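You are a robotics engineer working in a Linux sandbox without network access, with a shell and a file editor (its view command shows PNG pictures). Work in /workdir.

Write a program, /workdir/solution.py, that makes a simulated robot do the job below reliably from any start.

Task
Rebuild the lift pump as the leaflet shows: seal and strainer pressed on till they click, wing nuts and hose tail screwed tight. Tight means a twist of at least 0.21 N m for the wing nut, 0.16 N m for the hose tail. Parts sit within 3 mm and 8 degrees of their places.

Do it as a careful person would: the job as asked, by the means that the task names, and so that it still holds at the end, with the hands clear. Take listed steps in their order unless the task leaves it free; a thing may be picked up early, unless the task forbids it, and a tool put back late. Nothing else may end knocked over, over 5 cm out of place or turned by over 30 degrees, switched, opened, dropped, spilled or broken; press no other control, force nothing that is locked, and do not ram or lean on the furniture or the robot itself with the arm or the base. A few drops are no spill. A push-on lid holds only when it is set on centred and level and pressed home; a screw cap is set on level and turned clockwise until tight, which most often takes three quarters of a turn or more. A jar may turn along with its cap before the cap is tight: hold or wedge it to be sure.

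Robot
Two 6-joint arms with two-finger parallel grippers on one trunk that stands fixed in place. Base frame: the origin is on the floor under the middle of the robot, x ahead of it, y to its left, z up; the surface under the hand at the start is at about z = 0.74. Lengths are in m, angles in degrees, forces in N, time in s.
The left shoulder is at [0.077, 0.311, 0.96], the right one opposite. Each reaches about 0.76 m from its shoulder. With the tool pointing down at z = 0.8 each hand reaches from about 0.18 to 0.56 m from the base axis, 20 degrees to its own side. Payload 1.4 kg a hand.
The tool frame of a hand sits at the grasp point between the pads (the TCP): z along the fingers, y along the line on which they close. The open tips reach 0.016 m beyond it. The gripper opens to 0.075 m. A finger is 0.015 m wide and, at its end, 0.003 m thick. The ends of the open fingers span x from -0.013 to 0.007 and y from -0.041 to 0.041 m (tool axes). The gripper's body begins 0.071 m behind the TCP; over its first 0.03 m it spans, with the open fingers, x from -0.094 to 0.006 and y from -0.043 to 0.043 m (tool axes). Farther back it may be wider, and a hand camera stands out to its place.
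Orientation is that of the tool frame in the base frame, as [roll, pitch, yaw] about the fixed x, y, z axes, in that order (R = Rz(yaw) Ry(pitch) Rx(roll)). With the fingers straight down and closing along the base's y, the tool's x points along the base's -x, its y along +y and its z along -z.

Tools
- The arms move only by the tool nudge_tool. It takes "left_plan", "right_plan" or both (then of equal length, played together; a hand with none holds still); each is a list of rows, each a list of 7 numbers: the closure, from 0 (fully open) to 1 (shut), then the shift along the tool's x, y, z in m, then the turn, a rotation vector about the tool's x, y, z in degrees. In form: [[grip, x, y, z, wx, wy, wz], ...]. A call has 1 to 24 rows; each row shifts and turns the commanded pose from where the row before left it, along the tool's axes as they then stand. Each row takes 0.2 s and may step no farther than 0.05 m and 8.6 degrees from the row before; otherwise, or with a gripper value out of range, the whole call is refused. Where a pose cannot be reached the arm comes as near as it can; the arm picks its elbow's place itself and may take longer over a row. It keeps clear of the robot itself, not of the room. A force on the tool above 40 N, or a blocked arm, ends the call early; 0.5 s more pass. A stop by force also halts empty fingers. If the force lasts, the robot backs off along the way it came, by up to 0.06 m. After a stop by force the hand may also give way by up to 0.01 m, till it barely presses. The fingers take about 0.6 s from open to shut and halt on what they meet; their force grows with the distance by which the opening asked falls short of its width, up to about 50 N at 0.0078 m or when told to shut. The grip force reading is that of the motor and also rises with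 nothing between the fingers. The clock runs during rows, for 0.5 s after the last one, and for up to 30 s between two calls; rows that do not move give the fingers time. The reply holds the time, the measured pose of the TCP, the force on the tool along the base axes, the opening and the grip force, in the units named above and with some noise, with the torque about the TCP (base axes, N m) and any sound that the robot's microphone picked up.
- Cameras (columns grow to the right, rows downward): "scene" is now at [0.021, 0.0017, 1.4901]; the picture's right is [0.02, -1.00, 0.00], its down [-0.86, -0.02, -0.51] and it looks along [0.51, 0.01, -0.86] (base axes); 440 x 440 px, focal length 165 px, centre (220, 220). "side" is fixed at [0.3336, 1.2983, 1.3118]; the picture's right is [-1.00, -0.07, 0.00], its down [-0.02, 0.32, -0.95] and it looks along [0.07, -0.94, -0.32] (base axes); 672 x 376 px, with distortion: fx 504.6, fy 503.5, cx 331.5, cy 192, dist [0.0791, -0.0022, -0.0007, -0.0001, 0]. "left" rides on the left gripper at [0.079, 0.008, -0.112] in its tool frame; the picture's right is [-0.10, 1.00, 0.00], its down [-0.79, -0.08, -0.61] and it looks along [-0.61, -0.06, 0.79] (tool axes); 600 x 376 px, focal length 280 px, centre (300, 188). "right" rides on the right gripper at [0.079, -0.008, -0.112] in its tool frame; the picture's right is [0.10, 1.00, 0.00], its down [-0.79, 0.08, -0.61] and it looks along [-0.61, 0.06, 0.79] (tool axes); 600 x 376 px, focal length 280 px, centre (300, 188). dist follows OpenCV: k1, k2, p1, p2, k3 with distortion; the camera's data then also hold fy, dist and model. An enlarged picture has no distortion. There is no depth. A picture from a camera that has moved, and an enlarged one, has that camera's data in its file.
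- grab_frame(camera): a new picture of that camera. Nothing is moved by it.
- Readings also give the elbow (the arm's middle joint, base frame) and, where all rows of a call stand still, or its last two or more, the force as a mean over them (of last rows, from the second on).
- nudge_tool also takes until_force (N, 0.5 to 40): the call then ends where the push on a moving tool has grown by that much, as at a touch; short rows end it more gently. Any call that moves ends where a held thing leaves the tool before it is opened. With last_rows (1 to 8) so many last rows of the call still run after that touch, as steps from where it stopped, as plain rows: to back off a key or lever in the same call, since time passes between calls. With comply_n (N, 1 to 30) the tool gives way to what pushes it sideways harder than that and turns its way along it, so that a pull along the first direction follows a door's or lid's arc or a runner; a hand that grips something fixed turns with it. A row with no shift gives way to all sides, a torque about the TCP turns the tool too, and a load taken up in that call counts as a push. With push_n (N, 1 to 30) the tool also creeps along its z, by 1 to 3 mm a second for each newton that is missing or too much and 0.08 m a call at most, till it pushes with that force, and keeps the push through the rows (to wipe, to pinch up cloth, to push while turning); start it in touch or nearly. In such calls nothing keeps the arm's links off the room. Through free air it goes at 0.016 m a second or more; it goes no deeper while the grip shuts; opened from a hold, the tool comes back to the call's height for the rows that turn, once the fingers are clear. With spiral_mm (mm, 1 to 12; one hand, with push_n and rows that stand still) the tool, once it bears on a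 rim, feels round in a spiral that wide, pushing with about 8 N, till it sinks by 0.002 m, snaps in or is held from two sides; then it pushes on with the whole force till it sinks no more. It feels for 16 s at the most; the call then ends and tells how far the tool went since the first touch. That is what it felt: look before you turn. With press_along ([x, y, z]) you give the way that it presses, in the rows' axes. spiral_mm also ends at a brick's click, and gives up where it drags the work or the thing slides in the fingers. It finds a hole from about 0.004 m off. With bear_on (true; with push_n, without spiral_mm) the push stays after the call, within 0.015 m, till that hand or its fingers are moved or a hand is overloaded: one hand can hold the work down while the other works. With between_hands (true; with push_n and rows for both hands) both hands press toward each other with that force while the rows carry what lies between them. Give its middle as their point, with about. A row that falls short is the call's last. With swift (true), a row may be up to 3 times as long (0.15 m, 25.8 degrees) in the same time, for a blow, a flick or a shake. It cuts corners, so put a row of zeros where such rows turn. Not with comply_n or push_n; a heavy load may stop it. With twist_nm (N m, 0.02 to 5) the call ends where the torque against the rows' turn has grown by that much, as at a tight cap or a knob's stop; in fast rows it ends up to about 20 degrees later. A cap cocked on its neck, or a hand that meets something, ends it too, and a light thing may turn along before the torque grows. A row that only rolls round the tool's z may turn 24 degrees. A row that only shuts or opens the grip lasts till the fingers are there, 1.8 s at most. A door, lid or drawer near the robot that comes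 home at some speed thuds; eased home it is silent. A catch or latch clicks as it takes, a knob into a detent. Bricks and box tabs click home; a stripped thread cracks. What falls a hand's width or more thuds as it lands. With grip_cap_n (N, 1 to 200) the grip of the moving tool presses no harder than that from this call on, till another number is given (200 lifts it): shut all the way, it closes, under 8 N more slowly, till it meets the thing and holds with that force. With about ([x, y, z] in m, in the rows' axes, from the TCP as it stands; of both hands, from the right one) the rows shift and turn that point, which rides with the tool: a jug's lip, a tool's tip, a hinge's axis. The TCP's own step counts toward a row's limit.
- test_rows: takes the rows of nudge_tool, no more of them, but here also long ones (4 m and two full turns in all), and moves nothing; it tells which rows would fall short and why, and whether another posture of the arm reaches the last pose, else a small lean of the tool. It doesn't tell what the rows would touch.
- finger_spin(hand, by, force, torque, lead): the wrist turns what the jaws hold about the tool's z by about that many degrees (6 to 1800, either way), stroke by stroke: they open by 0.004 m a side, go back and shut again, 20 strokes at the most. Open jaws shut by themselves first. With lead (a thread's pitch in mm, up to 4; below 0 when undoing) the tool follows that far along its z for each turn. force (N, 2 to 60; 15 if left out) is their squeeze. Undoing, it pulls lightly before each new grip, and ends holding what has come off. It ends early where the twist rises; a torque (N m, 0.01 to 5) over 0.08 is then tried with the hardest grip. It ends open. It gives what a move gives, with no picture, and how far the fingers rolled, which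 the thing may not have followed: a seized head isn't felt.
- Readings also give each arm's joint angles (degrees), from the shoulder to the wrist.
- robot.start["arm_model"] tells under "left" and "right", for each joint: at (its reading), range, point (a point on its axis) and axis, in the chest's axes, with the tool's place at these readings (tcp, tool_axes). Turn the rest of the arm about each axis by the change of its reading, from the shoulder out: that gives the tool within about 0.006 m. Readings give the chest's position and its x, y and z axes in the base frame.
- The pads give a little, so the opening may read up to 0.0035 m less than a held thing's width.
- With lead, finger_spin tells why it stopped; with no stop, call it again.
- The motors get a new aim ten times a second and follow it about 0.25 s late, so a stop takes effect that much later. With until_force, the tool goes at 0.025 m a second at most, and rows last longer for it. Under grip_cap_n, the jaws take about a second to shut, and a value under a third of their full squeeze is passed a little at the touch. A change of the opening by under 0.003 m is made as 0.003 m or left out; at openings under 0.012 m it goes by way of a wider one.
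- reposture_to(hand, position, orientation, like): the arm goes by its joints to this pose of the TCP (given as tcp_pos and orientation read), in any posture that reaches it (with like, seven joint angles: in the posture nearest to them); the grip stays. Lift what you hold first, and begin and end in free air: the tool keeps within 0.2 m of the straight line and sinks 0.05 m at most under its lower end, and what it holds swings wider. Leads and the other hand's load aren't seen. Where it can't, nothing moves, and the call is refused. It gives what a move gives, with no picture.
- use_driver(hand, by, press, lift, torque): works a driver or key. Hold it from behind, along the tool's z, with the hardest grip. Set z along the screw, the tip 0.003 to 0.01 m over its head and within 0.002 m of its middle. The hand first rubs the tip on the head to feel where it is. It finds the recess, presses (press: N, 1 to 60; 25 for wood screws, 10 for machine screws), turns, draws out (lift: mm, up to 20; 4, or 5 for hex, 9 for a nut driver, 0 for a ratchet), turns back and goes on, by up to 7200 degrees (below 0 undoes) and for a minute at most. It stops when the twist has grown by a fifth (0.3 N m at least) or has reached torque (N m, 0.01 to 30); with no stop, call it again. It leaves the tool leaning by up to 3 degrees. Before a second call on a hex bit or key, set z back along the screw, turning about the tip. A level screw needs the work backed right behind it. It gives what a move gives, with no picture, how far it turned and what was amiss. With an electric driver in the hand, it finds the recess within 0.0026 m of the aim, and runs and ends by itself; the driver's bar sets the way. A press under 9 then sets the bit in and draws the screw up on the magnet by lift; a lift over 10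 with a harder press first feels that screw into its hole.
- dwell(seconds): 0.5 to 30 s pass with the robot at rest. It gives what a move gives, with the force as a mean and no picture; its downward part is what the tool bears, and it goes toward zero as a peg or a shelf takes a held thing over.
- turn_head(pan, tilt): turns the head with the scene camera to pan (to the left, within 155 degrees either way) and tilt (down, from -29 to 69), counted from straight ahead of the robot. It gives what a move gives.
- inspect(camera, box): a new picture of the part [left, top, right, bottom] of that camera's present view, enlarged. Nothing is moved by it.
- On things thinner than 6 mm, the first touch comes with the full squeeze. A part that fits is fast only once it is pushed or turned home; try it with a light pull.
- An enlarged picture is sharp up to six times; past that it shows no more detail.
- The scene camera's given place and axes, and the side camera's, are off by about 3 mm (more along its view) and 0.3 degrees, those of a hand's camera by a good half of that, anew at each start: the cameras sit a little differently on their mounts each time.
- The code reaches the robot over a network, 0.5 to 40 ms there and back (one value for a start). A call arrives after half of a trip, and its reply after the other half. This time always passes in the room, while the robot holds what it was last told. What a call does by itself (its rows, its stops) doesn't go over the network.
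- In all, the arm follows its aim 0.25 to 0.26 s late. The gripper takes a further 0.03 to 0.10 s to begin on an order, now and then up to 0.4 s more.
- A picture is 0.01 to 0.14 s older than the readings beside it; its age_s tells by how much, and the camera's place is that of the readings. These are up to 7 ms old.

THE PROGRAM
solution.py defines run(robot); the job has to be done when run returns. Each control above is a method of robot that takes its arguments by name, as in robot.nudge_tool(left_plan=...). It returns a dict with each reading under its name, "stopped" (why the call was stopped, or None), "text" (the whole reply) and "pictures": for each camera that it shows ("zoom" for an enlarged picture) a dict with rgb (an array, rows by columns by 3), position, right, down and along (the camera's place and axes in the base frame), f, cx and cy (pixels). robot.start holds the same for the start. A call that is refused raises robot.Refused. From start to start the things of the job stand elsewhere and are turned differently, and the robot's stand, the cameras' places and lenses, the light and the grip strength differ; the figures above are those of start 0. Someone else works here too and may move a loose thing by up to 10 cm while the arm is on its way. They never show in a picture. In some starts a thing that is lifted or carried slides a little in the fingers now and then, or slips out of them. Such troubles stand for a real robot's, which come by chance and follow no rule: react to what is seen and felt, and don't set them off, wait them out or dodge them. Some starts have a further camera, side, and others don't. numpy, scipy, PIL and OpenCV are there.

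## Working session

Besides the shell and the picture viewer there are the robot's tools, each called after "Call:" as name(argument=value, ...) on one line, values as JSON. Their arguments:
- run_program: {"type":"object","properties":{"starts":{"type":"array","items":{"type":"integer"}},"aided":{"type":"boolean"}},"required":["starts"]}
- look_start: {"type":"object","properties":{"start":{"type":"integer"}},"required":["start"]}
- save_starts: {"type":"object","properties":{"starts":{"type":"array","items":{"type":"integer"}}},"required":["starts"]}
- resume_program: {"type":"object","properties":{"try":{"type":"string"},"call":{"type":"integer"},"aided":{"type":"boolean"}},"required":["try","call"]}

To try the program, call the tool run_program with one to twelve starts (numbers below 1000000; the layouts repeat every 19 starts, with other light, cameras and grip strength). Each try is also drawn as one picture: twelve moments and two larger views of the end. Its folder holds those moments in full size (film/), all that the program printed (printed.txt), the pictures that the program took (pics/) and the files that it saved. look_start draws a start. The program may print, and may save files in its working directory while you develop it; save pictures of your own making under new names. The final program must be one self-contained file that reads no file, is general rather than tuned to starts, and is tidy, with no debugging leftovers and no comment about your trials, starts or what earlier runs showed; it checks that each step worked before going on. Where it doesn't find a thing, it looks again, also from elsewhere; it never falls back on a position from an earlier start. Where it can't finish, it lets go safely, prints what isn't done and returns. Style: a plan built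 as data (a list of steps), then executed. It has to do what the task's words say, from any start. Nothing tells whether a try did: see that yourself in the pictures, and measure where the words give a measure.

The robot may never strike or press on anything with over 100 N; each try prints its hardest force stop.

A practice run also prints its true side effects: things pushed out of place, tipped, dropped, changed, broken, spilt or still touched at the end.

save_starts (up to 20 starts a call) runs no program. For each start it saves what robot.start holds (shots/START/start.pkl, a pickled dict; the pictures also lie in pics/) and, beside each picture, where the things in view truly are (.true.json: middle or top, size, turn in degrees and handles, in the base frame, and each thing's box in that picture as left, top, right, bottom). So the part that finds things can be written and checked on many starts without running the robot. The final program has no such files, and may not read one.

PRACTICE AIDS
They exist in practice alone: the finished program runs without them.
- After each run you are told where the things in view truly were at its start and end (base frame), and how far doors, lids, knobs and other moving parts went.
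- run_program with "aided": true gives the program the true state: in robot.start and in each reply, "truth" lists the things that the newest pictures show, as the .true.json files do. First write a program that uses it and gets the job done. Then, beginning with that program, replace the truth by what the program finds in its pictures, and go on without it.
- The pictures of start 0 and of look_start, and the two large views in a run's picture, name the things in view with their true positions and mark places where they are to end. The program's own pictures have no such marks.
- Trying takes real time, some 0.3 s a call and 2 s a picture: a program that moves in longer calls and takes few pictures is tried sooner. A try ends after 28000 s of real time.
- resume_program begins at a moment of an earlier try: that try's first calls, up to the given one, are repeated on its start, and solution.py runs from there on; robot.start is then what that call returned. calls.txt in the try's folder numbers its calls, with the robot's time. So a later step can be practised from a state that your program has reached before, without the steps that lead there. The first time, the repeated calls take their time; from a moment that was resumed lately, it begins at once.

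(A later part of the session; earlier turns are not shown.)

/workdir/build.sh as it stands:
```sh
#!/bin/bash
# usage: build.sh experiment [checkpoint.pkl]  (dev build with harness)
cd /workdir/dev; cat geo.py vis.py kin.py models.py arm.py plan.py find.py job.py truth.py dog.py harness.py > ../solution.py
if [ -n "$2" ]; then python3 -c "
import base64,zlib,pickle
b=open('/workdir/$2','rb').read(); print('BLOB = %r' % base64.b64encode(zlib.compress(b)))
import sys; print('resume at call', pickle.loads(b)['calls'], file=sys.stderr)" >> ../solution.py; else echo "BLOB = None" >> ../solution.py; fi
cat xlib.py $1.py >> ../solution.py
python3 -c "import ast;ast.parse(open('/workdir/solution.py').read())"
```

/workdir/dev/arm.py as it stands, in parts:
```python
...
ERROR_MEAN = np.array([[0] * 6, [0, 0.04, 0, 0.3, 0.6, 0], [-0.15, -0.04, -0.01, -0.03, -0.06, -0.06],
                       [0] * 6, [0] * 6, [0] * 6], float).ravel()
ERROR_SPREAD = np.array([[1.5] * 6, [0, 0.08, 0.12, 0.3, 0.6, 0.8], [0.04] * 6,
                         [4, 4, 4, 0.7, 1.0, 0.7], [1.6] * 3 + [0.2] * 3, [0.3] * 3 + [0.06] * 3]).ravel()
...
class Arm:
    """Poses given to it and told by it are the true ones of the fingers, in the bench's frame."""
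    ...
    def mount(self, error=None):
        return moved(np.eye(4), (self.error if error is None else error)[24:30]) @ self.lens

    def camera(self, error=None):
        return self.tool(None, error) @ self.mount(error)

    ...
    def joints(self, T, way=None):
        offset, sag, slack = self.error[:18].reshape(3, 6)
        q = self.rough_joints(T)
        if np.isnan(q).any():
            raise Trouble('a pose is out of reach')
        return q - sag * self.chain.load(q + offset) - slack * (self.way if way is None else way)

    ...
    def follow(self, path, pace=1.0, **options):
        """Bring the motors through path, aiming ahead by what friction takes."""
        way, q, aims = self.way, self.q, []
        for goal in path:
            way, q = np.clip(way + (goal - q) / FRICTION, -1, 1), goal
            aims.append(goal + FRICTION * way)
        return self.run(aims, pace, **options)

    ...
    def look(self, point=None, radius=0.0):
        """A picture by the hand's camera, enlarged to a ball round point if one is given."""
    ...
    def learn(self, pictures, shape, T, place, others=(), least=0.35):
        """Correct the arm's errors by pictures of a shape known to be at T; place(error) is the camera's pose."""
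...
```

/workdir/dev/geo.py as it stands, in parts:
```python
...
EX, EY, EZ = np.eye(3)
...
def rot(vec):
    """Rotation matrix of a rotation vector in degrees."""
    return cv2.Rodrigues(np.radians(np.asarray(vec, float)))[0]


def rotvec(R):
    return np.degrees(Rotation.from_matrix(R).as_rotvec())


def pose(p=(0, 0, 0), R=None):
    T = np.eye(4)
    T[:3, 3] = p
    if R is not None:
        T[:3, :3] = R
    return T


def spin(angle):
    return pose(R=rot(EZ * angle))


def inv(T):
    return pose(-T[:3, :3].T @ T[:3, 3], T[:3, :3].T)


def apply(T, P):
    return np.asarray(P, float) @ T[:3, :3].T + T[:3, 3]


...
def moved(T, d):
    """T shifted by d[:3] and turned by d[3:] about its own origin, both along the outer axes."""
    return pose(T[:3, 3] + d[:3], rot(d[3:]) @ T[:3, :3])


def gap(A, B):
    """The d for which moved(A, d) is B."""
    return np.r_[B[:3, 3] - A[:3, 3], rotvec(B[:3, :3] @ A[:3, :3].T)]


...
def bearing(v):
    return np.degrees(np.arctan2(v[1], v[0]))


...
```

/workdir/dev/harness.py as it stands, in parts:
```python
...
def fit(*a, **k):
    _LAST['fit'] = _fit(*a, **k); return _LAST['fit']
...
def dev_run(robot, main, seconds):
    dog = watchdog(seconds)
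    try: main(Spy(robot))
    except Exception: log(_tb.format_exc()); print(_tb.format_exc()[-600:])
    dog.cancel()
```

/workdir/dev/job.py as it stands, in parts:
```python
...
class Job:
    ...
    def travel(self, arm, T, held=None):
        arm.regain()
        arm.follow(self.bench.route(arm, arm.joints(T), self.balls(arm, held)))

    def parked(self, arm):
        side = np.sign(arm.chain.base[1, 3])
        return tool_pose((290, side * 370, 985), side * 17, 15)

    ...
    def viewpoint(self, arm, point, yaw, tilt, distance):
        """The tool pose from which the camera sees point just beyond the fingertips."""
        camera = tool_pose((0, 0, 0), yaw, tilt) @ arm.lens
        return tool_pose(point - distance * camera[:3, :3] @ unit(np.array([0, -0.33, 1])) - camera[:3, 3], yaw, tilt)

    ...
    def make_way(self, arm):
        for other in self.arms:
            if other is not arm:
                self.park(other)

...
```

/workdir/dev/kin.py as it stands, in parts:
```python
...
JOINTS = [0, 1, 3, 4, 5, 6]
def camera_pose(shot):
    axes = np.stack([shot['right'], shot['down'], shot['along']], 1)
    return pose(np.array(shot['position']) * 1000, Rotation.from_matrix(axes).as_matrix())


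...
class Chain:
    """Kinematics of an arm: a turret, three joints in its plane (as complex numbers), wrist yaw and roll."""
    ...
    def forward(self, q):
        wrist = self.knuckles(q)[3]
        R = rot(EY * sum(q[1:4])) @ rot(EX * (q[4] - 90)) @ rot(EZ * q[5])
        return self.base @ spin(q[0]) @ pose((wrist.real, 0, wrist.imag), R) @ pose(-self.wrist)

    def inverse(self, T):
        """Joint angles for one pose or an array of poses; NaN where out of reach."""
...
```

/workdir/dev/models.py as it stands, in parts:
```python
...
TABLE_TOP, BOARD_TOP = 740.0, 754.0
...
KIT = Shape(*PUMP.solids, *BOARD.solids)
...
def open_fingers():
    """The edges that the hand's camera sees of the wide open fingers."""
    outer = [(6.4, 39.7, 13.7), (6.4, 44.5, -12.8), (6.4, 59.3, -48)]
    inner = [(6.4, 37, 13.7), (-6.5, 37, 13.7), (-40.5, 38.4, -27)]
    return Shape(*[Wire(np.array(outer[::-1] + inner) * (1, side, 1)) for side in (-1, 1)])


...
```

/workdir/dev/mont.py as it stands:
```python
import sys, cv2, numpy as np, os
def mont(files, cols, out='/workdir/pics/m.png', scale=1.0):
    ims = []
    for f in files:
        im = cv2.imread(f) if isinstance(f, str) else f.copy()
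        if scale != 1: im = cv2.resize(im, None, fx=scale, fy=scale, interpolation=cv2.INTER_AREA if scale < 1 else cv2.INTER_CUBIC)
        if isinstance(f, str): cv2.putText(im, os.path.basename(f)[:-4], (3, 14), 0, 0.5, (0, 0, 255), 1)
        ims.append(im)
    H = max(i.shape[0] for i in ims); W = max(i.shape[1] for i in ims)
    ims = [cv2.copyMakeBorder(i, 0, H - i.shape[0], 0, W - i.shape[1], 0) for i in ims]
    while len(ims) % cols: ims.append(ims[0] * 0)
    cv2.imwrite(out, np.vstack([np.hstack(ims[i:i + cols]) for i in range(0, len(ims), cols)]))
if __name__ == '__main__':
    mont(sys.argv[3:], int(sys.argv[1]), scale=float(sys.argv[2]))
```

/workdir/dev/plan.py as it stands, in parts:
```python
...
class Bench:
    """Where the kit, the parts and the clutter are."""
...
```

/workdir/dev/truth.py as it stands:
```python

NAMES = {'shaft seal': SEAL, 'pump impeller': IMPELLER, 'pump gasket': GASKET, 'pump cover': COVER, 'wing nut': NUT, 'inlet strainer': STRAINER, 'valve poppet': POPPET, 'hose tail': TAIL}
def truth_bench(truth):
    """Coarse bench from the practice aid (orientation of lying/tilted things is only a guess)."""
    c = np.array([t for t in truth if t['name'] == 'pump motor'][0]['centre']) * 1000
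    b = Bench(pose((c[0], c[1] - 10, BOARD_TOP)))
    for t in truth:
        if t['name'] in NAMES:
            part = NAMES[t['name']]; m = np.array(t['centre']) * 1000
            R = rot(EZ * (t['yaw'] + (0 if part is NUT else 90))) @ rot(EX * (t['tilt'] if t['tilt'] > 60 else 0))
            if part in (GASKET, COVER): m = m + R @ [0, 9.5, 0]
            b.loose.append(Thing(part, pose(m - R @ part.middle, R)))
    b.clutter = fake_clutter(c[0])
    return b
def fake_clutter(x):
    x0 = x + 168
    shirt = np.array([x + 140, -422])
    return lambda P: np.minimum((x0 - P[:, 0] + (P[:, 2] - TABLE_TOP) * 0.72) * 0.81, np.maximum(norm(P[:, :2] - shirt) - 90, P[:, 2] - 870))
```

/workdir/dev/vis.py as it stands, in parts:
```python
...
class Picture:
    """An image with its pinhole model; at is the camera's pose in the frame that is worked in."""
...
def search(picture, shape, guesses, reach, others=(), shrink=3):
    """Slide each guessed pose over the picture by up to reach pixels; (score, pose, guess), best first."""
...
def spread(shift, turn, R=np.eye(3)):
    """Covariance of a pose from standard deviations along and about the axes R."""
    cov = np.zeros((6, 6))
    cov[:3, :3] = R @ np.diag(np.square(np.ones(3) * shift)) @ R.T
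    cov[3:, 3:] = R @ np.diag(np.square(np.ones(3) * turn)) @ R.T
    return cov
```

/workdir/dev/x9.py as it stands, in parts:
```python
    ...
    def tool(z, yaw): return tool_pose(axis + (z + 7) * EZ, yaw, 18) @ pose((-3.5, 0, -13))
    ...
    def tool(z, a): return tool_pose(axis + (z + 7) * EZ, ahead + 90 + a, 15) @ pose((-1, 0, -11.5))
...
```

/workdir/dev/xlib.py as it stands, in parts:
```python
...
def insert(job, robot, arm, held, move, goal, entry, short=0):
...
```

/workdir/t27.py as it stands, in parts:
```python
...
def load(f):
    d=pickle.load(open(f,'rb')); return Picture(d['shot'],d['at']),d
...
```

View /workdir/pics/m.png

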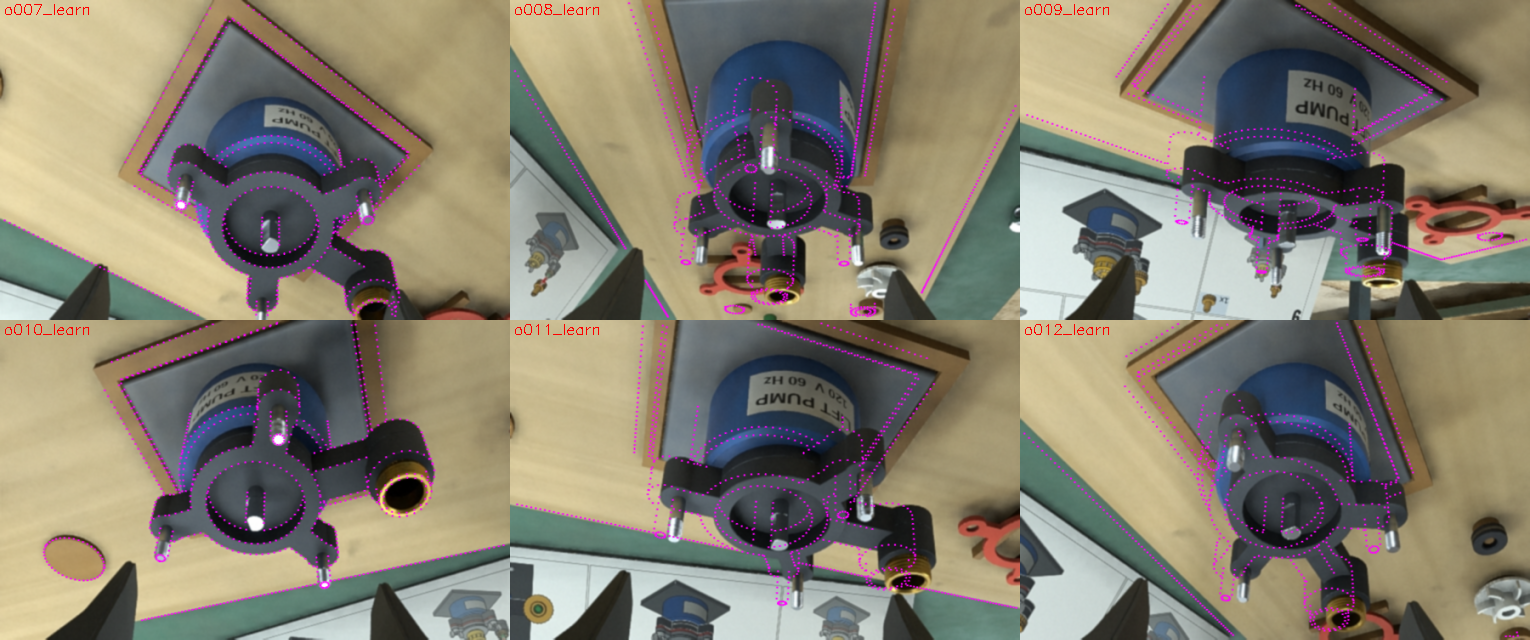

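```bash
cd /workdir; cat > t33.py <<'EOF'
import sys; sys.path.insert(0,'/workdir/dev')
from off import *
from scipy.optimize import least_squares
class Rb: pass
rb = Rb(); rb.start = pickle.load(open('shots/2/start.pkl', 'rb'))
B = pose((500.63, -28.5, 754)) @ spin(0.01)
arm = Arm(rb, 'right'); data = []
for f in sorted(glob.glob('runs/022_start21/o0*.pkl'))[6:]:
    d = pickle.load(open(f, 'rb')); p = Picture(d['shot'], d['at'])
    g = search(p, KIT, [B], 50)[0][1]
    r = fit([p], KIT, g, B, spread(10, 3), reaches=(12, 8, 5, 3, 3))
    q = arm.chain.inverse(camera_pose(d['shot']) @ inv(arm.lens))
    print(f[-14:], '%.2f' % r.share, gap(B, r.T), q)
    data.append((q, B @ inv(r.T) @ p.at))
def res(e, out=False):
    R = []
    for q, cam in data:
        arm.q = q; at = arm.camera(e); R.append(gap(B, cam @ inv(at) @ B) / [0.5, .5, .5, .2, .2, .2])
    if out: print(np.array(R))
    return np.r_[np.ravel(R), (e - ERROR_MEAN) / ERROR_SPREAD]
s = least_squares(res, ERROR_MEAN); res(s.x, True); print(s.x.reshape(6, 6)); print(((s.x - ERROR_MEAN) / ERROR_SPREAD).reshape(6, 6))
EOF
python3 t33.py
```

```text
o007_learn.pkl 0.72 [ 0.01  0.1  -0.02  0.14 -0.04  0.09] [31.65 42.17 54.37 67.68 90.3  -0.06]
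o008_learn.pkl 0.67 [-5.91  1.28 -0.52 -0.14 -0.52  0.41] [ 22.07  34.71  76.86  46.93  63.34 -58.63]
o009_learn.pkl 0.67 [-8.55  2.63  7.83 -0.55 -0.43  0.14] [ 31.79   6.11 129.03  -5.51  88.62  -2.15]
o010_learn.pkl 0.73 [ 0.09 -0.04 -0.17 -0.02  0.05  0.01] [ 34.98  50.15  46.5   68.96 101.76  54.9 ]
o011_learn.pkl 0.74 [-8.24  5.04  6.15 -0.19 -0.02  0.11] [ 37.59  21.89  96.82  28.27 101.6   20.28]
o012_learn.pkl 0.73 [-7.05  3.57  0.68  0.03 -0.23  0.51] [ 29.02  34.25  72.41  49.61  79.75 -28.87]/workdir/t33.py:20: RuntimeWarning: invalid value encountered in divide
  return np.r_[np.ravel(R), (e - ERROR_MEAN) / ERROR_SPREAD]
/workdir/t33.py:20: RuntimeWarning: divide by zero encountered in divide
  return np.r_[np.ravel(R), (e - ERROR_MEAN) / ERROR_SPREAD]
Traceback (most recent call last):
  File "/workdir/t33.py", line 21, in <module>
    s = least_squares(res, ERROR_MEAN); res(s.x, True); print(s.x.reshape(6, 6)); print(((s.x - ERROR_MEAN) / ERROR_SPREAD).reshape(6, 6))
ValueError: Residuals are not finite in the initial point.
```

```bash
cd /workdir; sed -i 's#/ ERROR_SPREAD#/ (ERROR_SPREAD + 1e-3)#g' t33.py; python3 t33.py | tail -18
```

```text
[[-2.56  7.26  0.44 -1.12 -0.82  0.91]
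 [-3.69 -1.6   0.72 -1.46  1.39 -0.04]
 [ 2.04 -4.62 -0.88  2.73  1.01 -0.56]
 [-5.03  3.68 -1.06 -0.38  0.11  1.58]
 [ 7.43 -4.54 -1.28  0.97 -0.59 -1.15]
 [ 2.24  0.09  1.99 -1.12 -0.7  -0.87]]
[[-0.98  2.53 -0.32  6.12  0.26  1.82]
 [-0.   -0.04 -0.22 -0.2   0.13 -0.03]
 [-0.15 -0.04 -0.01 -0.03 -0.06 -0.06]
 [15.93 10.24 -0.11 -0.05 -0.87 -0.21]
 [ 2.81 -1.79  2.3  -0.23  0.08  0.05]
 [ 0.1  -0.06  0.08 -0.02  0.01  0.  ]]
[[-0.65  1.69 -0.21  4.08  0.17  1.21]
 [-0.   -0.94 -1.81 -1.67 -0.79 -0.04]
 [ 0.    0.    0.    0.    0.    0.  ]
 [ 3.98  2.56 -0.03 -0.07 -0.87 -0.3 ]
 [ 1.76 -1.12  1.43 -1.13  0.42  0.27]
 [ 0.33 -0.21  0.27 -0.34  0.13  0.08]]
```

Call:
save_starts(starts=[19,21])

```text
shots/19: start.pkl, pics/000_scene.true.json, pics/000_right.true.json, pics/000_left.true.json, pics/000_side.true.json
shots/21: start.pkl, pics/000_scene.true.json, pics/000_right.true.json, pics/000_left.true.json, pics/000_side.true.json
```

```bash
cd /workdir; sed -i 's#shots/2/#shots/21/#' t33.py; python3 t33.py | tail -24; python3 - <<'EOF'
import sys; sys.path.insert(0,'/workdir/dev')
from off import *
class Rb: pass
for s in (2, 21, 0, 19, 6, 8):
    rb = Rb(); rb.start = pickle.load(open(f'shots/{s}/start.pkl', 'rb'))
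    for h in ('left', 'right'):
        a = Arm(rb, h); print(s, h, a.lens[:3, 3], rotvec(a.lens[:3, :3]), a.view['f'], a.view['rgb'].shape, a.chain.base[:3, 3], a.chain.bones, a.chain.wrist, a.q - np.array(rb.start[h + '_joint angles'])[JOINTS])
EOF
```

```text
o007_learn.pkl 0.72 [ 0.01  0.1  -0.02  0.14 -0.04  0.09] [31.65 42.03 54.61 67.6  90.16  0.08]
o008_learn.pkl 0.67 [-5.91  1.28 -0.52 -0.14 -0.52  0.41] [ 22.03  34.7   76.9   47.06  63.27 -58.6 ]
o009_learn.pkl 0.67 [-8.55  2.63  7.83 -0.55 -0.43  0.14] [ 31.79   6.08 129.15  -5.56  88.49  -2.01]
o010_learn.pkl 0.73 [ 0.09 -0.04 -0.17 -0.02  0.05  0.01] [ 35.02  49.99  46.8   68.72 101.68  55.05]
o011_learn.pkl 0.74 [-8.24  5.04  6.15 -0.19 -0.02  0.11] [ 37.61  21.82  96.97  28.17 101.47  20.43]
o012_learn.pkl 0.73 [-7.05  3.57  0.68  0.03 -0.23  0.51] [ 29.    34.18  72.54  49.64  79.63 -28.77]
[[-2.56  7.28  0.46 -1.11 -0.83  0.9 ]
 [-3.69 -1.61  0.7  -1.46  1.39 -0.04]
 [ 2.04 -4.62 -0.88  2.72  1.01 -0.55]
 [-5.04  3.67 -1.06 -0.38  0.11  1.58]
 [ 7.43 -4.55 -1.27  0.96 -0.59 -1.15]
 [ 2.24  0.09  2.   -1.12 -0.7  -0.87]]
[[-0.98  2.52 -0.31  6.12  0.26  1.82]
 [-0.   -0.04 -0.22 -0.21  0.13 -0.03]
 [-0.15 -0.04 -0.01 -0.03 -0.06 -0.06]
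 [15.91 10.25 -0.08 -0.05 -0.86 -0.21]
 [ 2.8  -1.81  2.27 -0.23  0.08  0.05]
 [ 0.1  -0.06  0.08 -0.02  0.01  0.  ]]
[[-0.65  1.68 -0.21  4.08  0.18  1.21]
 [-0.   -0.94 -1.81 -1.68 -0.77 -0.03]
 [ 0.    0.    0.    0.    0.    0.  ]
 [ 3.98  2.56 -0.02 -0.07 -0.86 -0.3 ]
 [ 1.75 -1.13  1.42 -1.13  0.42  0.27]
 [ 0.33 -0.21  0.27 -0.34  0.13  0.08]]
2 left [  78.48    7.47 -111.77] [-28.49 -31.4   91.81] 280.2 (376, 600, 3) [ 60.16 299.99 919.  ] [  0.03+263.98j -60.01+244.98j  -0.01 +73.95j] [ -44.06    0.02 -166.35] [44.45  0.08 -0.05  0.08 -1.6  44.44]
2 right [  78.62   -7.23 -111.93] [-30.6  -27.75  81.15] 280.2 (376, 600, 3) [  60.04 -300.01  919.  ] [  0.07+263.96j -60.01+244.97j   0.02 +73.95j] [ -43.99   -0.03 -166.34] [-0.05  0.01 -0.    0.08  0.03 -0.06]
21 left [  78.8     7.06 -111.81] [-28.36 -31.36  91.62] 280.2 (376, 600, 3) [ 60.16 299.99 919.  ] [  0.  +264.05j -60.  +245.01j   0.03 +73.99j] [ -44.02   -0.   -166.35] [44.62 -0.04 -0.01  0.04 -1.54 44.61]
21 right [  78.27   -7.63 -111.81] [-30.52 -27.82  80.97] 280.2 (376, 600, 3) [  60.04 -300.01  919.  ] [  0.02+264.04j -60.01+244.93j  -0.02 +74.08j] [ -43.93    0.01 -166.29] [ 0.    0.04  0.05  0.01 -0.05 -0.11]
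0 left [  78.8     7.45 -111.87] [-28.44 -31.37  91.75] 280.2 (376, 600, 3) [ 59.96 299.99 919.2 ] [  0.08+264.05j -59.99+245.j     0.06 +74.03j] [ -43.98   -0.06 -166.36] [68.53 -0.01  0.05  0.04 -0.66 68.02]
0 right [  78.73   -7.59 -111.91] [-30.53 -27.75  81.07] 280.2 (376, 600, 3) [  59.84 -300.01  919.2 ] [  0.05+264.02j -59.94+245.02j   0.02 +73.93j] [ -43.97    0.01 -166.32] [-0.09  0.04 -0.06  0.01 -0.06 -0.  ]
19 left [  79.7     7.45 -111.79] [-28.49 -31.38  91.77] 280.2 (376, 600, 3) [ 60.16 300.09 919.  ] [  0.03+263.99j -60.  +245.05j  -0.02 +73.98j] [ -44.04   -0.04 -166.32] [68.44 -0.    0.05 -0.02 -0.57 68.03]
19 right [  78.74   -8.59 -111.95] [-30.6  -27.72  81.1 ] 280.2 (376, 600, 3) [  60.04 -299.91  919.  ] [ -0.04+264.02j -60.02+245.01j  -0.02 +74.06j] [ -43.99    0.08 -166.26] [ 0.07  0.   -0.04  0.09  0.08  0.06]
6 left [  78.9     7.39 -111.67] [-28.41 -31.34  91.74] 280.2 (376, 600, 3) [ 60.06 300.09 919.  ] [  0.03+264.02j -59.97+244.97j   0.03 +73.97j] [ -44.02    0.08 -166.29] [-61.46   0.06  -0.13   0.07  -0.37 -61.57]
6 right [  78.28   -7.85 -112.11] [-30.49 -27.67  81.12] 280.2 (376, 600, 3) [  59.94 -299.91  919.  ] [ -0.07+263.96j -59.98+245.05j   0.05 +73.93j] [ -44.01    0.01 -166.34] [-0.02 -0.01 -0.07  0.04 -0.01 -0.03]
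8 left [  78.82    7.35 -111.75] [-28.4  -31.44  91.67] 280.2 (376, 600, 3) [ 60.36 299.89 919.1 ] [  0.02+263.96j -60.06+244.99j   0.01 +74.j  ] [ -44.      0.02 -166.37] [-83.19  -0.12   0.05  -0.04  -0.48 -82.91]
8 right [  78.27   -7.74 -111.92] [-30.54 -27.82  80.92] 280.2 (376, 600, 3) [  60.24 -300.11  919.1 ] [  0.06+263.98j -60.01+244.97j   0.02 +73.98j] [ -43.97    0.02 -166.34] [-0.02 -0.09  0.1  -0.03 -0.01  0.07]
```

```bash
cd /workdir; cat > t34.py <<'EOF'
import sys; sys.path.insert(0,'/workdir/dev')
from off import *
class Rb: pass
for s, B in ((21, pose((495, -30, 754))), (19, pose((495, 20, 754)))):
    rb = Rb(); rb.start = pickle.load(open(f'shots/{s}/start.pkl', 'rb'))
    log = [l for l in open(f'runs/022_start{s}/log.txt') if ' learn ' in l]
    B0 = pose((500.63, -28.5, 754)) if s == 21 else pose((491.41, 19.17, 754))
    for l in log:
        hand = l.split('learn ')[1].split()[0]; fn = l.split()[-1]
        if fn in ('o001_learn', 'o006_learn'): print(); continue
        arm = Arm(rb, hand); arm.error[24:27] = np.array(l.split('mount [')[1].split(']')[0].split(), float)
        d = pickle.load(open(f'runs/022_start{s}/{fn}.pkl', 'rb')); p = Picture(d['shot'], d['at'])
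        g = search(p, KIT, [B0], 50)[0][1]
        r = fit([p], KIT, g, B0, spread(10, 3), reaches=(12, 8, 5, 3, 3))
        q = arm.chain.inverse(camera_pose(d['shot']) @ inv(arm.lens))
        T = B @ inv(r.T) @ p.at @ inv(arm.mount())
        print(s, hand, '%.2f' % r.share, q.round(0), 'dq', arm.chain.inverse(T) - q, 'dT', gap(arm.chain.forward(q), T), 'load', arm.chain.load(q)[1:4])
EOF
python3 t34.py
```

```text
21 left 0.66 [-28.  48.  55.  60. 115.  55.] dq [ 0.72  3.37 -5.47  5.73 -0.77 -0.44] dT [-0.42  9.83 -5.56  2.31  3.09  1.32] load [11.96  5.56  0.36]
21 left 0.68 [-38.  13. 121.  -3.  90.   0.] dq [ 1.08  2.31 -2.18  3.33  0.03 -0.11] dT [  3.61   7.62 -11.91   2.02   2.81   1.13] load [7.39 5.46 0.97]
21 left 0.76 [-43.  30.  84.  35.  78. -22.] dq [ 0.86  2.35 -2.79  3.67 -0.3  -0.1 ] dT [ 2.85  8.42 -8.24  2.33  2.22  1.1 ] load [10.05  5.75  0.64]
21 left 0.73 [-35.  45.  55.  59. 100.  27.] dq [ 0.46  3.   -4.5   4.89 -0.84 -0.4 ] dT [-0.87  8.12 -6.23  2.49  2.48  1.12] load [11.76  5.62  0.44]

21 right 0.72 [32. 42. 55. 68. 90.  0.] dq [-0.55  5.39 -7.95  8.64  0.84  2.21] dT [-5.7  -9.61 -7.43 -3.43  5.   -2.9 ] load [11.27  5.46  0.3 ]
21 right 0.67 [ 22.  35.  77.  47.  63. -59.] dq [-0.75  5.4  -7.69  8.72  0.85  2.09] dT [ -2.71  -9.71 -11.6   -2.92   6.75  -2.8 ] load [10.53  5.59  0.45]
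21 right 0.67 [ 32.   6. 129.  -6.  88.  -2.] dq [-2.17  4.5  -3.82  5.4  -0.64  1.33] dT [  5.17 -12.01 -21.08  -1.91   5.98  -2.59] load [6.34 5.42 0.99]
21 right 0.73 [ 35.  50.  47.  69. 102.  55.] dq [-0.56  4.59 -6.58  7.96  0.66  2.09] dT [ -6.75 -11.99 -10.56  -3.35   4.42  -2.69] load [12.1   5.46  0.3 ]
21 right 0.74 [ 38.  22.  97.  28. 101.  20.] dq [-1.89  4.06 -4.15  5.79  0.2   1.25] dT [  4.21 -15.19 -15.54  -2.89   4.63  -3.04] load [8.92 5.7  0.68]
21 right 0.73 [ 29.  34.  73.  50.  80. -29.] dq [-1.04  5.22 -7.37  8.25  0.87  1.95] dT [ -0.97 -11.8  -10.3   -3.19   5.6   -3.15] load [10.55  5.67  0.48]

19 left 0.76 [-33.  42.  55.  67.  90.   0.] dq [-0.7  -2.42  3.97 -3.52  0.21  1.79] dT [-2.25 -4.5   1.37 -0.83 -1.82 -2.48] load [11.24  5.46  0.29]
19 left 0.69 [-22.  41.  68.  57. 115.  54.] dq [-0.36 -2.03  3.3  -3.25  0.16  1.9 ] dT [ 0.3  -3.04  1.88 -0.79 -2.7  -2.05] load [11.13  5.47  0.29]
19 left 0.66 [-32.  10. 123.   3.  90.  -2.] dq [-0.58 -1.54  1.84 -2.11  0.    2.06] dT [-2.49 -1.56  4.25  0.25 -2.31 -2.05] load [6.9  5.4  0.87]
19 left 0.75 [-37.  27.  89.  38.  78. -24.] dq [-0.62 -1.52  2.17 -2.42  0.14  1.8 ] dT [-2.57 -3.16  2.47 -0.31 -1.51 -2.25] load [9.57 5.6  0.53]

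19 right 0.72 [36. 49. 43. 72. 90.  0.] dq [-0.57  5.63 -9.27  8.7   1.34  0.44] dT [ -2.51 -12.21  -5.78  -3.95   3.38  -1.31] load [11.93  5.39  0.3 ]
19 right 0.63 [ 27.  42.  65.  52.  63. -56.] dq [-0.5   4.83 -7.54  8.25  1.38  0.4 ] dT [ -1.66 -10.16  -9.71  -3.68   4.54  -1.28] load [11.47  5.63  0.44]
19 right 0.64 [ 37.  12. 121.  -3.  89.  -0.] dq [-1.71  3.06 -3.02  5.17 -0.31 -0.25] dT [  4.27 -12.62 -16.77  -3.05   4.21  -1.31] load [7.31 5.52 0.99]
19 right 0.71 [ 43.  28.  87.  33. 101.  22.] dq [-1.47  2.76 -3.25  5.17  0.47 -0.29] dT [  3.57 -15.56 -10.91  -3.58   3.15  -1.47] load [9.83 5.76 0.66]
19 right 0.69 [ 34.  42.  61.  54.  80. -27.] dq [-0.71  4.45 -6.91  7.58  1.31  0.3 ] dT [ -0.34 -12.13  -7.87  -3.82   3.66  -1.45] load [11.44  5.67  0.47]
```

Call:
save_starts(starts=[20,22])

```text
shots/20: start.pkl, pics/000_scene.true.json, pics/000_right.true.json, pics/000_left.true.json, pics/000_side.true.json
shots/22: start.pkl, pics/000_scene.true.json, pics/000_right.true.json, pics/000_left.true.json, pics/000_side.true.json
```

```bash
cd /workdir; cat > t35.py <<'EOF'
import sys; sys.path.insert(0,'/workdir/dev')
from off import *
class Rb: pass
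out = {}
for s, B in ((21, pose((495, -30, 754))), (19, pose((495, 20, 754))), (20, pose((495, 70, 754))), (22, pose((495, -30, 754)))):
    rb = Rb(); rb.start = pickle.load(open(f'shots/{s}/start.pkl', 'rb'))
    L = open(f'runs/022_start{s}/log.txt').read().split('\n')
    log = [l for l in L if ' learn ' in l]
    B0 = pose((*np.array(L[0].split('[')[2].split(']')[0].split(), float)[:2], 754))
    for l in log:
        hand = l.split('learn ')[1].split()[0]; fn = l.split()[-1]
        if (s, hand) not in out: out[s, hand] = []; continue
        arm = Arm(rb, hand); arm.error[24:27] = np.array(l.split('mount [')[1].split(']')[0].split(), float)
        d = pickle.load(open(f'runs/022_start{s}/{fn}.pkl', 'rb')); p = Picture(d['shot'], d['at'])
        g = search(p, KIT, [B0], 50)[0][1]
        r = fit([p], KIT, g, B0, spread(10, 3), reaches=(12, 8, 5, 3, 3))
        q = arm.chain.inverse(camera_pose(d['shot']) @ inv(arm.lens))
        out[s, hand].append(dict(q=q, cam=B @ inv(r.T) @ p.at, B=B, mount=arm.mount(), chain=arm.chain.__dict__, ok='True' in l))
    print(s, [[v['ok'] for v in out[s, h]] for h in ('left', 'right')])
pickle.dump(out, open('calviews.pkl', 'wb'))
EOF
python3 t35.py
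cat > t36.py <<'EOF'
import sys; sys.path.insert(0,'/workdir/dev')
from off import *
from scipy.optimize import least_squares
D = pickle.load(open('calviews.pkl', 'rb'))
def fk(c, q, tw):
    # general chain with small rotations tw[i] (3-vectors) inserted before joint i, tw[6] at flange
    T = c.base @ pose(R=rot(tw[0])) @ spin(q[0]) @ pose((c.shoulder.real, 0, c.shoulder.imag))
    for i in range(3):
        T = T @ pose(R=rot(tw[i + 1]) @ rot(EY * q[i + 1])) @ pose((c.bones[i].real, 0, c.bones[i].imag))
    return T @ pose(R=rot(tw[4]) @ rot(EX * (q[4] - 90)) @ rot(tw[5]) @ rot(EZ * q[5]) @ rot(tw[6])) @ pose(-c.wrist)
for name, free in [('none', [])] + [('tw%d%s' % (i, 'xyz'[a]), [(i, a)]) for i in range(1, 7) for a in range(3) if not (i < 4 and a == 1)] + [('flange', [(6, 0), (6, 1)])]:
    line = []
    for key, V in D.items():
        c = Chain.__new__(Chain); c.__dict__.update(V[0]['chain'])
        sd = np.r_[[3] * 6, [0.001, 0.08, 0.12, 0.3, 0.6, 0.8], [2, 2, 4, 0.7, 1, 0.7], [1, 1, 1, .2, .2, .2], [5] * len(free)]
        def res(e):
            tw = np.zeros((7, 3))
            for k, (i, a) in enumerate(free): tw[i, a] = e[24 + k]
            R = []
            for v in V:
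                q = v['q'] + e[:6]; q = q + (e[6:12] + ERROR_MEAN[6:12]) * c.load(q)
                at = moved(c.base, e[12:18]) @ inv(c.base) @ fk(c, q, tw) @ moved(np.eye(4), e[18:24]) @ v['mount']
                R.append(gap(v['B'], v['cam'] @ inv(at) @ v['B']) / [0.8, .8, .5, .2, .2, .2])
            return np.r_[np.ravel(R), e / sd]
        s = least_squares(res, np.zeros(len(sd)))
        line.append('%5.0f%s' % (2 * s.cost, ('(%.1f)' % s.x[24]) if free else ''))
        if name in ('flange',): print(key, s.x[:6], s.x[6:12], s.x[12:18], s.x[24:])
    print(name, *line)
EOF
python3 t36.py
```

```text
21 [[True, True, True, True], [True, False, False, True, False, False]]
19 [[True, True, True, True], [True, False, True, True, True]]
20 [[True, True, False, True, True], [True, True, True]]
22 [[True, True, True, True], [True, True, True, True]]
none    18   169    11    49    30     9    10     9
tw1x    18(0.1)   168(0.6)    11(0.4)    48(-0.5)    29(0.4)     4(-1.3)    10(0.4)     8(-0.4)
tw1z    18(-0.8)   169(0.8)    11(0.4)    49(1.3)    30(-0.1)     8(1.5)    10(-0.0)     9(0.6)
tw2x    17(0.2)   103(-1.2)     8(0.4)    45(-0.4)    28(0.2)     8(-0.2)    10(0.1)     5(-0.4)
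tw2z    16(0.9)   115(-3.4)    11(0.2)    33(-2.0)    30(-0.1)     9(-0.1)    10(0.6)     7(-0.8)
tw3x    18(0.1)   136(0.8)     7(-0.4)    49(0.1)    28(-0.2)     9(0.0)    10(-0.0)     8(0.2)
tw3z    18(0.0)   139(0.7)     8(-0.3)    49(-0.0)    30(-0.0)     7(-0.2)    10(0.1)     8(0.1)
tw4x    18(-0.2)   169(0.2)    11(0.5)    49(1.0)    30(-0.8)     8(1.3)    10(1.6)     8(-1.5)
tw4y    17(1.8)   168(2.2)    10(-1.9)    46(3.2)    26(3.1)     9(-0.1)     9(-1.9)     8(-1.1)
tw4z    17(0.5)   163(-1.0)    11(0.0)    49(-0.4)    29(0.3)     5(-0.9)    10(0.2)     7(-0.5)
tw5x    18(-0.2)   169(0.2)    11(0.5)    49(1.0)    30(-0.8)     8(1.3)    10(1.6)     8(-1.5)
tw5y    18(-0.1)   169(-0.2)    11(-0.2)    49(0.1)    29(0.3)     8(-0.4)    10(-0.3)     9(0.0)
tw5z    18(-0.5)   169(1.6)    11(1.5)    49(0.5)    29(1.0)     8(-1.2)    10(-1.2)     9(0.9)
tw6x    16(0.3)   168(0.2)    11(0.1)    49(-0.2)    30(0.1)     6(-0.4)     9(0.2)     7(-0.3)
tw6y    18(-0.1)   169(0.1)    11(0.1)    49(-0.2)    29(-0.2)     8(-0.1)    10(0.1)     9(-0.1)
tw6z    18(-0.5)   169(1.6)    11(1.5)    49(0.5)    29(1.0)     8(-1.2)    10(-1.2)     9(0.9)
(21, 'left') [ 0.73  1.85 -1.6   3.33 -0.29 -0.56] [ 0.   -0.11 -0.01 -0.04  0.09 -0.01] [ 3.03 -0.77  0.01  0.71 -0.03  0.04] [ 0.34 -0.07]
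(21, 'right') [-0.72  3.75 -2.63  6.58  0.33  2.19] [-0.   -0.15 -0.09 -0.37 -0.49 -0.02] [ 7.3   2.41 -1.73 -0.24 -0.28 -0.04] [0.23 0.14]
(19, 'left') [-0.24 -1.49  1.1  -2.06  0.45  2.06] [0.   0.02 0.01 0.02 0.1  0.  ] [-2.42  0.16 -1.82  0.04 -0.31 -0.01] [0.07 0.07]
(19, 'right') [-0.41  2.06 -1.27  5.02  1.35  0.6 ] [-0.   -0.13 -0.08 -0.12 -0.13 -0.  ] [ 5.63  0.88  0.53 -0.42  0.4  -0.02] [-0.15 -0.2 ]
(20, 'left') [ 0.28  2.22 -0.9   2.93 -1.03  1.41] [-0.   -0.15  0.01  0.12 -0.54  0.  ] [ 5.11 -2.08  0.95  0.35 -0.26  0.02] [ 0.07 -0.16]
(20, 'right') [ 0.52  0.8   0.05 -0.2   1.8  -1.82] [-0.   -0.07 -0.03  0.18  0.01  0.01] [ 0.28  0.02  0.1  -0.26 -0.47  0.03] [-0.42 -0.13]
(22, 'left') [ 0.83 -1.06  0.83 -0.99  2.15 -1.56] [-0.    0.02 -0.    0.04  0.17 -0.  ] [-1.84  1.29 -1.97  0.15 -0.52  0.05] [0.25 0.1 ]
(22, 'right') [-0.81 -0.5   0.57  0.05 -1.97  1.12] [-0.   -0.   -0.   -0.02 -0.05 -0.  ] [-0.25 -0.85 -1.48 -0.39 -0.55 -0.05] [-0.3  -0.04]
flange    16(0.3)   168(0.2)    11(0.1)    48(-0.1)    29(0.1)     5(-0.4)     9(0.2)     7(-0.3)
```

```bash
cd /workdir; cat > t37.py <<'EOF'
import sys; sys.path.insert(0,'/workdir/dev')
from off import *
from scipy.optimize import least_squares
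D = pickle.load(open('calviews.pkl', 'rb'))
base_sd = dict(off=[3] * 6, sag=[0.001, 0.08, 0.12, 0.3, 0.6, 0.8], stand=[2, 2, 4, 0.7, 1, 0.7], tool=[1, 1, 1, .2, .2, .2], gain=[1e-4] * 6, alpha=[1e-4], bones=[1e-3] * 3)
for name, ch in [('none', {}), ('stand', dict(stand=[40, 40, 40, .7, 1, .7])), ('tool', dict(tool=[20, 20, 20, .2, .2, .2])), ('gain', dict(gain=[0.05] * 6)), ('alpha', dict(alpha=[1])), ('bones', dict(bones=[10] * 3)), ('sag', dict(sag=[1] * 6))]:
    S = {**base_sd, **ch}; sd = np.concatenate(list(S.values())); print(name)
    for key, V in D.items():
        c = Chain.__new__(Chain); c.__dict__.update(V[0]['chain']); bones = c.bones
        def res(e):
            R = []
            for v in V:
                c.bones = bones; T0 = c.forward(v['q'])
                q = v['q'] + e[:6] + e[24:30] * (v['q'] - [0, 30, 80, 40, 90, 0]); q = q + (e[6:12] + ERROR_MEAN[6:12]) * c.load(q)
                c.bones = bones * (1 + e[31:34] / abs(bones))
                T = c.forward(q); T[:3, 3] += e[30] * (T[:3, 3] - T0[:3, 3])
                at = moved(c.base, e[12:18]) @ inv(c.base) @ T @ moved(np.eye(4), e[18:24]) @ v['mount']
                R.append(gap(v['B'], v['cam'] @ inv(at) @ v['B']) / [0.8, .8, .5, .2, .2, .2])
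            return np.r_[np.ravel(R), e / sd]
        s = least_squares(res, np.zeros(len(sd)), x_scale=sd)
        k = list(S).index(name) if name in S else 0; a = sum(len(x) for x in list(S.values())[:k])
        print('  ', key, '%5.0f' % (2 * s.cost), s.x[:6].round(1), s.x[a:a + len(list(S.values())[k])])
        if name == 'none' and key[1] == 'right' and key[0] in (19, 21): print(s.fun[:6 * len(V)].reshape(-1, 6) * [0.8, .8, .5, .2, .2, .2])
EOF
python3 t37.py
```

```text
none
   (21, 'left')    18 [ 0.6  1.9 -1.6  3.5 -0.3 -0.7] [ 0.62  1.88 -1.63  3.48 -0.25 -0.65]
   (21, 'right')   169 [-0.8  3.7 -2.7  6.6  0.3  2.1] [-0.8   3.67 -2.65  6.63  0.33  2.11]
[[-1.56  3.56  0.44 -0.21  0.03  0.17]
 [-1.29  0.16  0.29 -0.27  0.36  0.02]
 [ 1.18 -2.63 -0.39  0.56 -0.09 -0.05]
 [-2.55  2.69 -0.47 -0.11  0.11  0.31]
 [ 3.77 -3.18 -0.85  0.17 -0.22 -0.19]
 [ 1.54 -0.16  0.94 -0.23 -0.03 -0.15]]
   (19, 'left')    11 [-0.3 -1.6  1.1 -2.   0.5  2. ] [-0.27 -1.56  1.08 -2.02  0.45  2.04]
   (19, 'right')    49 [-0.4  2.2 -1.3  5.   1.3  0.6] [-0.36  2.2  -1.26  4.97  1.34  0.65]
[[-1.27  1.21 -0.07 -0.3   0.    0.  ]
 [-0.12  0.39 -0.24 -0.16  0.25  0.  ]
 [ 0.18 -0.55 -0.29  0.42  0.06  0.3 ]
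 [ 1.26 -1.14 -0.14  0.16 -0.01  0.01]
 [ 0.89  0.2   0.74 -0.17 -0.11 -0.04]]
   (20, 'left')    30 [ 0.2  2.3 -0.9  2.9 -1.   1.4] [ 0.25  2.35 -0.86  2.89 -1.03  1.37]
   (20, 'right')     9 [ 0.7  0.9 -0.1 -0.   1.8 -1.7] [ 0.66  0.9  -0.05 -0.    1.75 -1.69]
   (22, 'left')    10 [ 0.7 -1.2  0.8 -0.8  2.2 -1.6] [ 0.73 -1.18  0.77 -0.84  2.17 -1.63]
   (22, 'right')     9 [-0.7 -0.5  0.6  0.1 -2.   1.2] [-0.71 -0.53  0.58  0.08 -1.98  1.21]
stand
   (21, 'left')     9 [-0.   0.5 -0.7  3.5 -0.3 -1.3] [11.32  2.09 -3.33  0.5  -0.34 -0.  ]
   (21, 'right')   137 [-0.5  0.8 -1.   7.   0.3  2.4] [15.74  5.21 -9.18 -0.05 -0.82 -0.03]
   (19, 'left')     7 [ 0.  -0.5  0.1 -1.8  0.4  2.3] [-7.54 -0.09 -1.07  0.13 -0.01  0.  ]
   (19, 'right')    25 [ 0.3 -0.2  0.4  5.2  1.2  1.3] [16.64 -0.25 -5.51 -0.03 -0.32  0.02]
   (20, 'left')    12 [ 0.1  0.5  0.7  2.7 -1.   1.2] [11.93 -4.03 -1.47  0.16 -0.83  0.01]
   (20, 'right')     7 [ 1.2  1.  -0.1 -0.   1.8 -1.2] [ 4.23 -4.71 -0.68 -0.23 -0.66  0.06]
   (22, 'left')     6 [ 0.5  0.1 -0.2 -0.8  2.2 -1.8] [-3.93  5.68 -0.4   0.37 -0.31  0.03]
   (22, 'right')     7 [-0.4 -0.2  0.2  0.2 -2.   1.6] [ 0.78 -4.88 -1.87 -0.43 -0.58 -0.02]
tool
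   (21, 'left')    18 [ 0.6  1.9 -1.7  3.6 -0.2 -0.6] [-1.34 -0.26 -1.1   0.22 -0.01 -0.  ]
   (21, 'right')   157 [-0.7  3.3 -2.1  6.3  0.3  2.3] [ 2.41 -3.45  4.02 -0.1   0.04  0.01]
   (19, 'left')    10 [-0.2 -1.6  1.3 -2.2  0.5  2.1] [ 1.61 -1.36  0.99 -0.03 -0.02  0.01]
   (19, 'right')    42 [-0.3  2.2 -1.4  5.1  1.4  0.8] [-2.47 -2.66  0.88 -0.33  0.03  0.  ]
   (20, 'left')    27 [ 0.2  2.2 -0.7  2.8 -1.   1.3] [-0.96  0.6   2.04  0.12  0.    0.01]
   (20, 'right')     8 [ 0.6  0.8  0.  -0.1  1.7 -1.8] [-0.79  0.99 -0.64 -0.23 -0.07 -0.01]
   (22, 'left')     8 [ 0.8 -1.3  0.9 -1.   2.2 -1.5] [ 0.48 -2.1  -0.3   0.04  0.02 -0.01]
   (22, 'right')     8 [-0.8 -0.7  0.8 -0.1 -2.   1.1] [ 0.44  0.98  1.84 -0.17 -0.    0.01]
gain
   (21, 'left')    12 [ 0.8  1.4 -1.8  3.1 -0.7 -0.5] [ 0.01 -0.01  0.01  0.02  0.   -0.  ]
   (21, 'right')   125 [ 1.1  4.9 -4.7  6.8 -0.2  2.1] [-0.07  0.01  0.03  0.03 -0.02 -0.01]
   (19, 'left')    10 [-0.1 -1.5  1.3 -1.9  0.4  2. ] [ 0.01  0.   -0.   -0.01 -0.    0.  ]
   (19, 'right')    34 [ 0.8  2.5 -2.6  5.3  1.   0.6] [-0.04  0.02  0.03  0.02 -0.01 -0.01]
   (20, 'left')     9 [-0.5  1.7 -2.8  3.5 -0.8  1.4] [-0.03 -0.01  0.02  0.02  0.01 -0.  ]
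   (20, 'right')     7 [ 0.8  0.5 -0.7  0.5  1.7 -1.7] [-0.01  0.    0.01 -0.   -0.   -0.  ]
   (22, 'left')     8 [ 0.9 -1.   1.4 -1.   2.1 -1.6] [ 0.01 -0.01 -0.01 -0.01 -0.01 -0.  ]
   (22, 'right')     8 [-0.4 -0.3  0.8 -0.2 -2.   1.2] [-0.01 -0.   -0.   -0.   -0.   -0.  ]
alpha
   (21, 'left')    18 [ 0.7  1.9 -1.6  3.3 -0.2 -0.7] [0.11]
   (21, 'right')   169 [-0.8  3.6 -2.7  6.7  0.3  2.1] [-0.01]
   (19, 'left')    11 [ 0.6 -1.2  1.1 -2.6  0.5  2.2] [-0.38]
   (19, 'right')    49 [-0.4  2.2 -1.3  4.9  1.3  0.7] [0.01]
   (20, 'left')    30 [ 0.2  2.4 -0.9  2.9 -1.   1.4] [0.01]
   (20, 'right')     8 [ 0.3  0.9 -0.1  0.1  1.6 -1.6] [0.39]
   (22, 'left')    10 [ 0.8 -0.9  0.7 -0.7  2.  -1.6] [0.3]
   (22, 'right')     9 [-0.7 -0.5  0.6  0.1 -2.   1.2] [0.04]
bones
   (21, 'left')    12 [ 0.6  0.7 -1.   3.2 -0.3 -0.6] [-0.88  5.3   0.04]
   (21, 'right')   148 [-0.8  2.5 -1.7  6.2  0.2  2.1] [-1.34  7.91  0.49]
   (19, 'left')    10 [-0.3 -0.9  0.6 -2.1  0.4  2. ] [-2.18 -1.81 -1.71]
   (19, 'right')    40 [-0.4  0.7 -0.2  5.   1.3  0.6] [2.47 4.8  3.34]
   (20, 'left')    19 [ 0.3  1.1  0.2  2.9 -1.   1.4] [3.9  5.28 4.34]
   (20, 'right')     8 [ 0.7  1.2 -0.4 -0.1  1.7 -1.7] [-0.95  0.58 -2.82]
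   (22, 'left')     8 [ 0.7 -0.3  0.2 -1.   2.2 -1.7] [-1.88 -2.61 -1.71]
   (22, 'right')     8 [-0.7 -0.1  0.4 -0.1 -2.   1.2] [-2.38 -0.58 -1.35]
sag
   (21, 'left')    14 [ 0.6  2.7 -0.2  3.3 -0.2 -0.6] [ 0.   -0.16 -0.25 -0.76  0.18 -0.02]
   (21, 'right')   153 [-0.8  5.3  0.9  5.9  0.2  2.1] [ 0.   -0.22 -0.71 -1.54 -1.06 -0.08]
   (19, 'left')    11 [-0.3 -1.7  0.7 -2.   0.5  2. ] [0.   0.04 0.06 0.18 0.36 0.  ]
   (19, 'right')    43 [-0.4  3.2  0.4  4.6  1.4  0.7] [-0.   -0.19 -0.33 -0.79 -0.49 -0.01]
   (20, 'left')    24 [ 0.2  2.8 -1.1  2.7 -1.1  1.4] [ 0.   -0.18  0.03 -0.09 -1.33  0.  ]
   (20, 'right')     6 [ 0.6  0.9  2.2  0.2  1.4 -1.7] [ 0.   -0.04 -0.53  0.17 -0.02  0.  ]
   (22, 'left')    10 [ 0.8 -1.3  1.3 -0.8  2.2 -1.6] [ 0.    0.04 -0.11  0.11  0.64 -0.  ]
   (22, 'right')     9 [-0.7 -0.4  1.   0.  -2.   1.2] [-0.   -0.02 -0.07 -0.24 -0.03 -0.  ]
```

```bash
cd /workdir/dev; cat > x12.py <<'EOF'
def main(robot):
    job = Job(robot); truth0 = robot.start['truth']
    for arm in job.arms: arm.follow([arm.joints(job.parked(arm))], 2)
    c = np.array([t for t in truth0 if t['name'] == 'pump impeller'][0]['centre']) * 1000
    B = pose((c[0] + 75, c[1] - 180, BOARD_TOP)); job.bench = Bench(B); out = []
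    for arm in job.arms[::-1]:
        job.make_way(arm)
        target = apply(B, 50 * EZ); ahead = bearing(target - arm.chain.base[:3, 3]); side = np.sign(arm.chain.base[1, 3])
        def measure(tag):
            p = arm.look(target, 110); g = search(p, KIT, [moved(B, np.r_[0, 0, 0, p.at[:3, 2] * a]) for a in (-4, 0, 4)], 110)[0][1]
            r = fit([p], KIT, g, B, spread(20, 5), reaches=(12, 8, 5, 3, 3))
            cam = B @ inv(r.T) @ p.at; out.append(dict(hand=arm.hand, tag=tag, q=arm.q, way=arm.way, aim=arm.aim, cam=cam, B=B, mount=arm.mount(), chain=arm.chain.__dict__, share=r.share))
            d = gap(arm.chain.forward(arm.q), cam @ inv(arm.mount())); Rz = rot(-EZ * arm.q[0])
            log(arm.hand, tag, '%.2f' % r.share, arm.q.round(1), 'rad/lat/z', Rz @ d[:3], Rz @ d[3:])
        for n, (turn, tilt, distance) in enumerate([(0, 15, 270), (0, 30, 260), (0, 45, 260), (0, 22, 260)]):
            T = job.viewpoint(arm, target, ahead + side * turn, tilt, distance); q = arm.chain.inverse(T)
            job.travel(arm, T)
            if n == 0: arm.learn([arm.look(apply(arm.tool(), (0, 0, 2)), 36)], open_fingers(), np.eye(4), arm.mount)
            measure('travel')
            for d, steps in ((5, 1), (-5, 1), (2, 4), (-2, 4)) if side < 0 else ((2, 4), (-2, 4)):
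                e = np.eye(6)[0] * d
                arm.follow([q - e]); arm.follow([q - e + e * (i + 1) / steps for i in range(steps)]); measure('from %+d' % -d)
    pickle.dump(out, open('cal.pkl', 'wb'))
def run(robot): dev_run(robot, main, 400)
EOF
cd ..; ./build.sh x12
```

```text
(no output)
```

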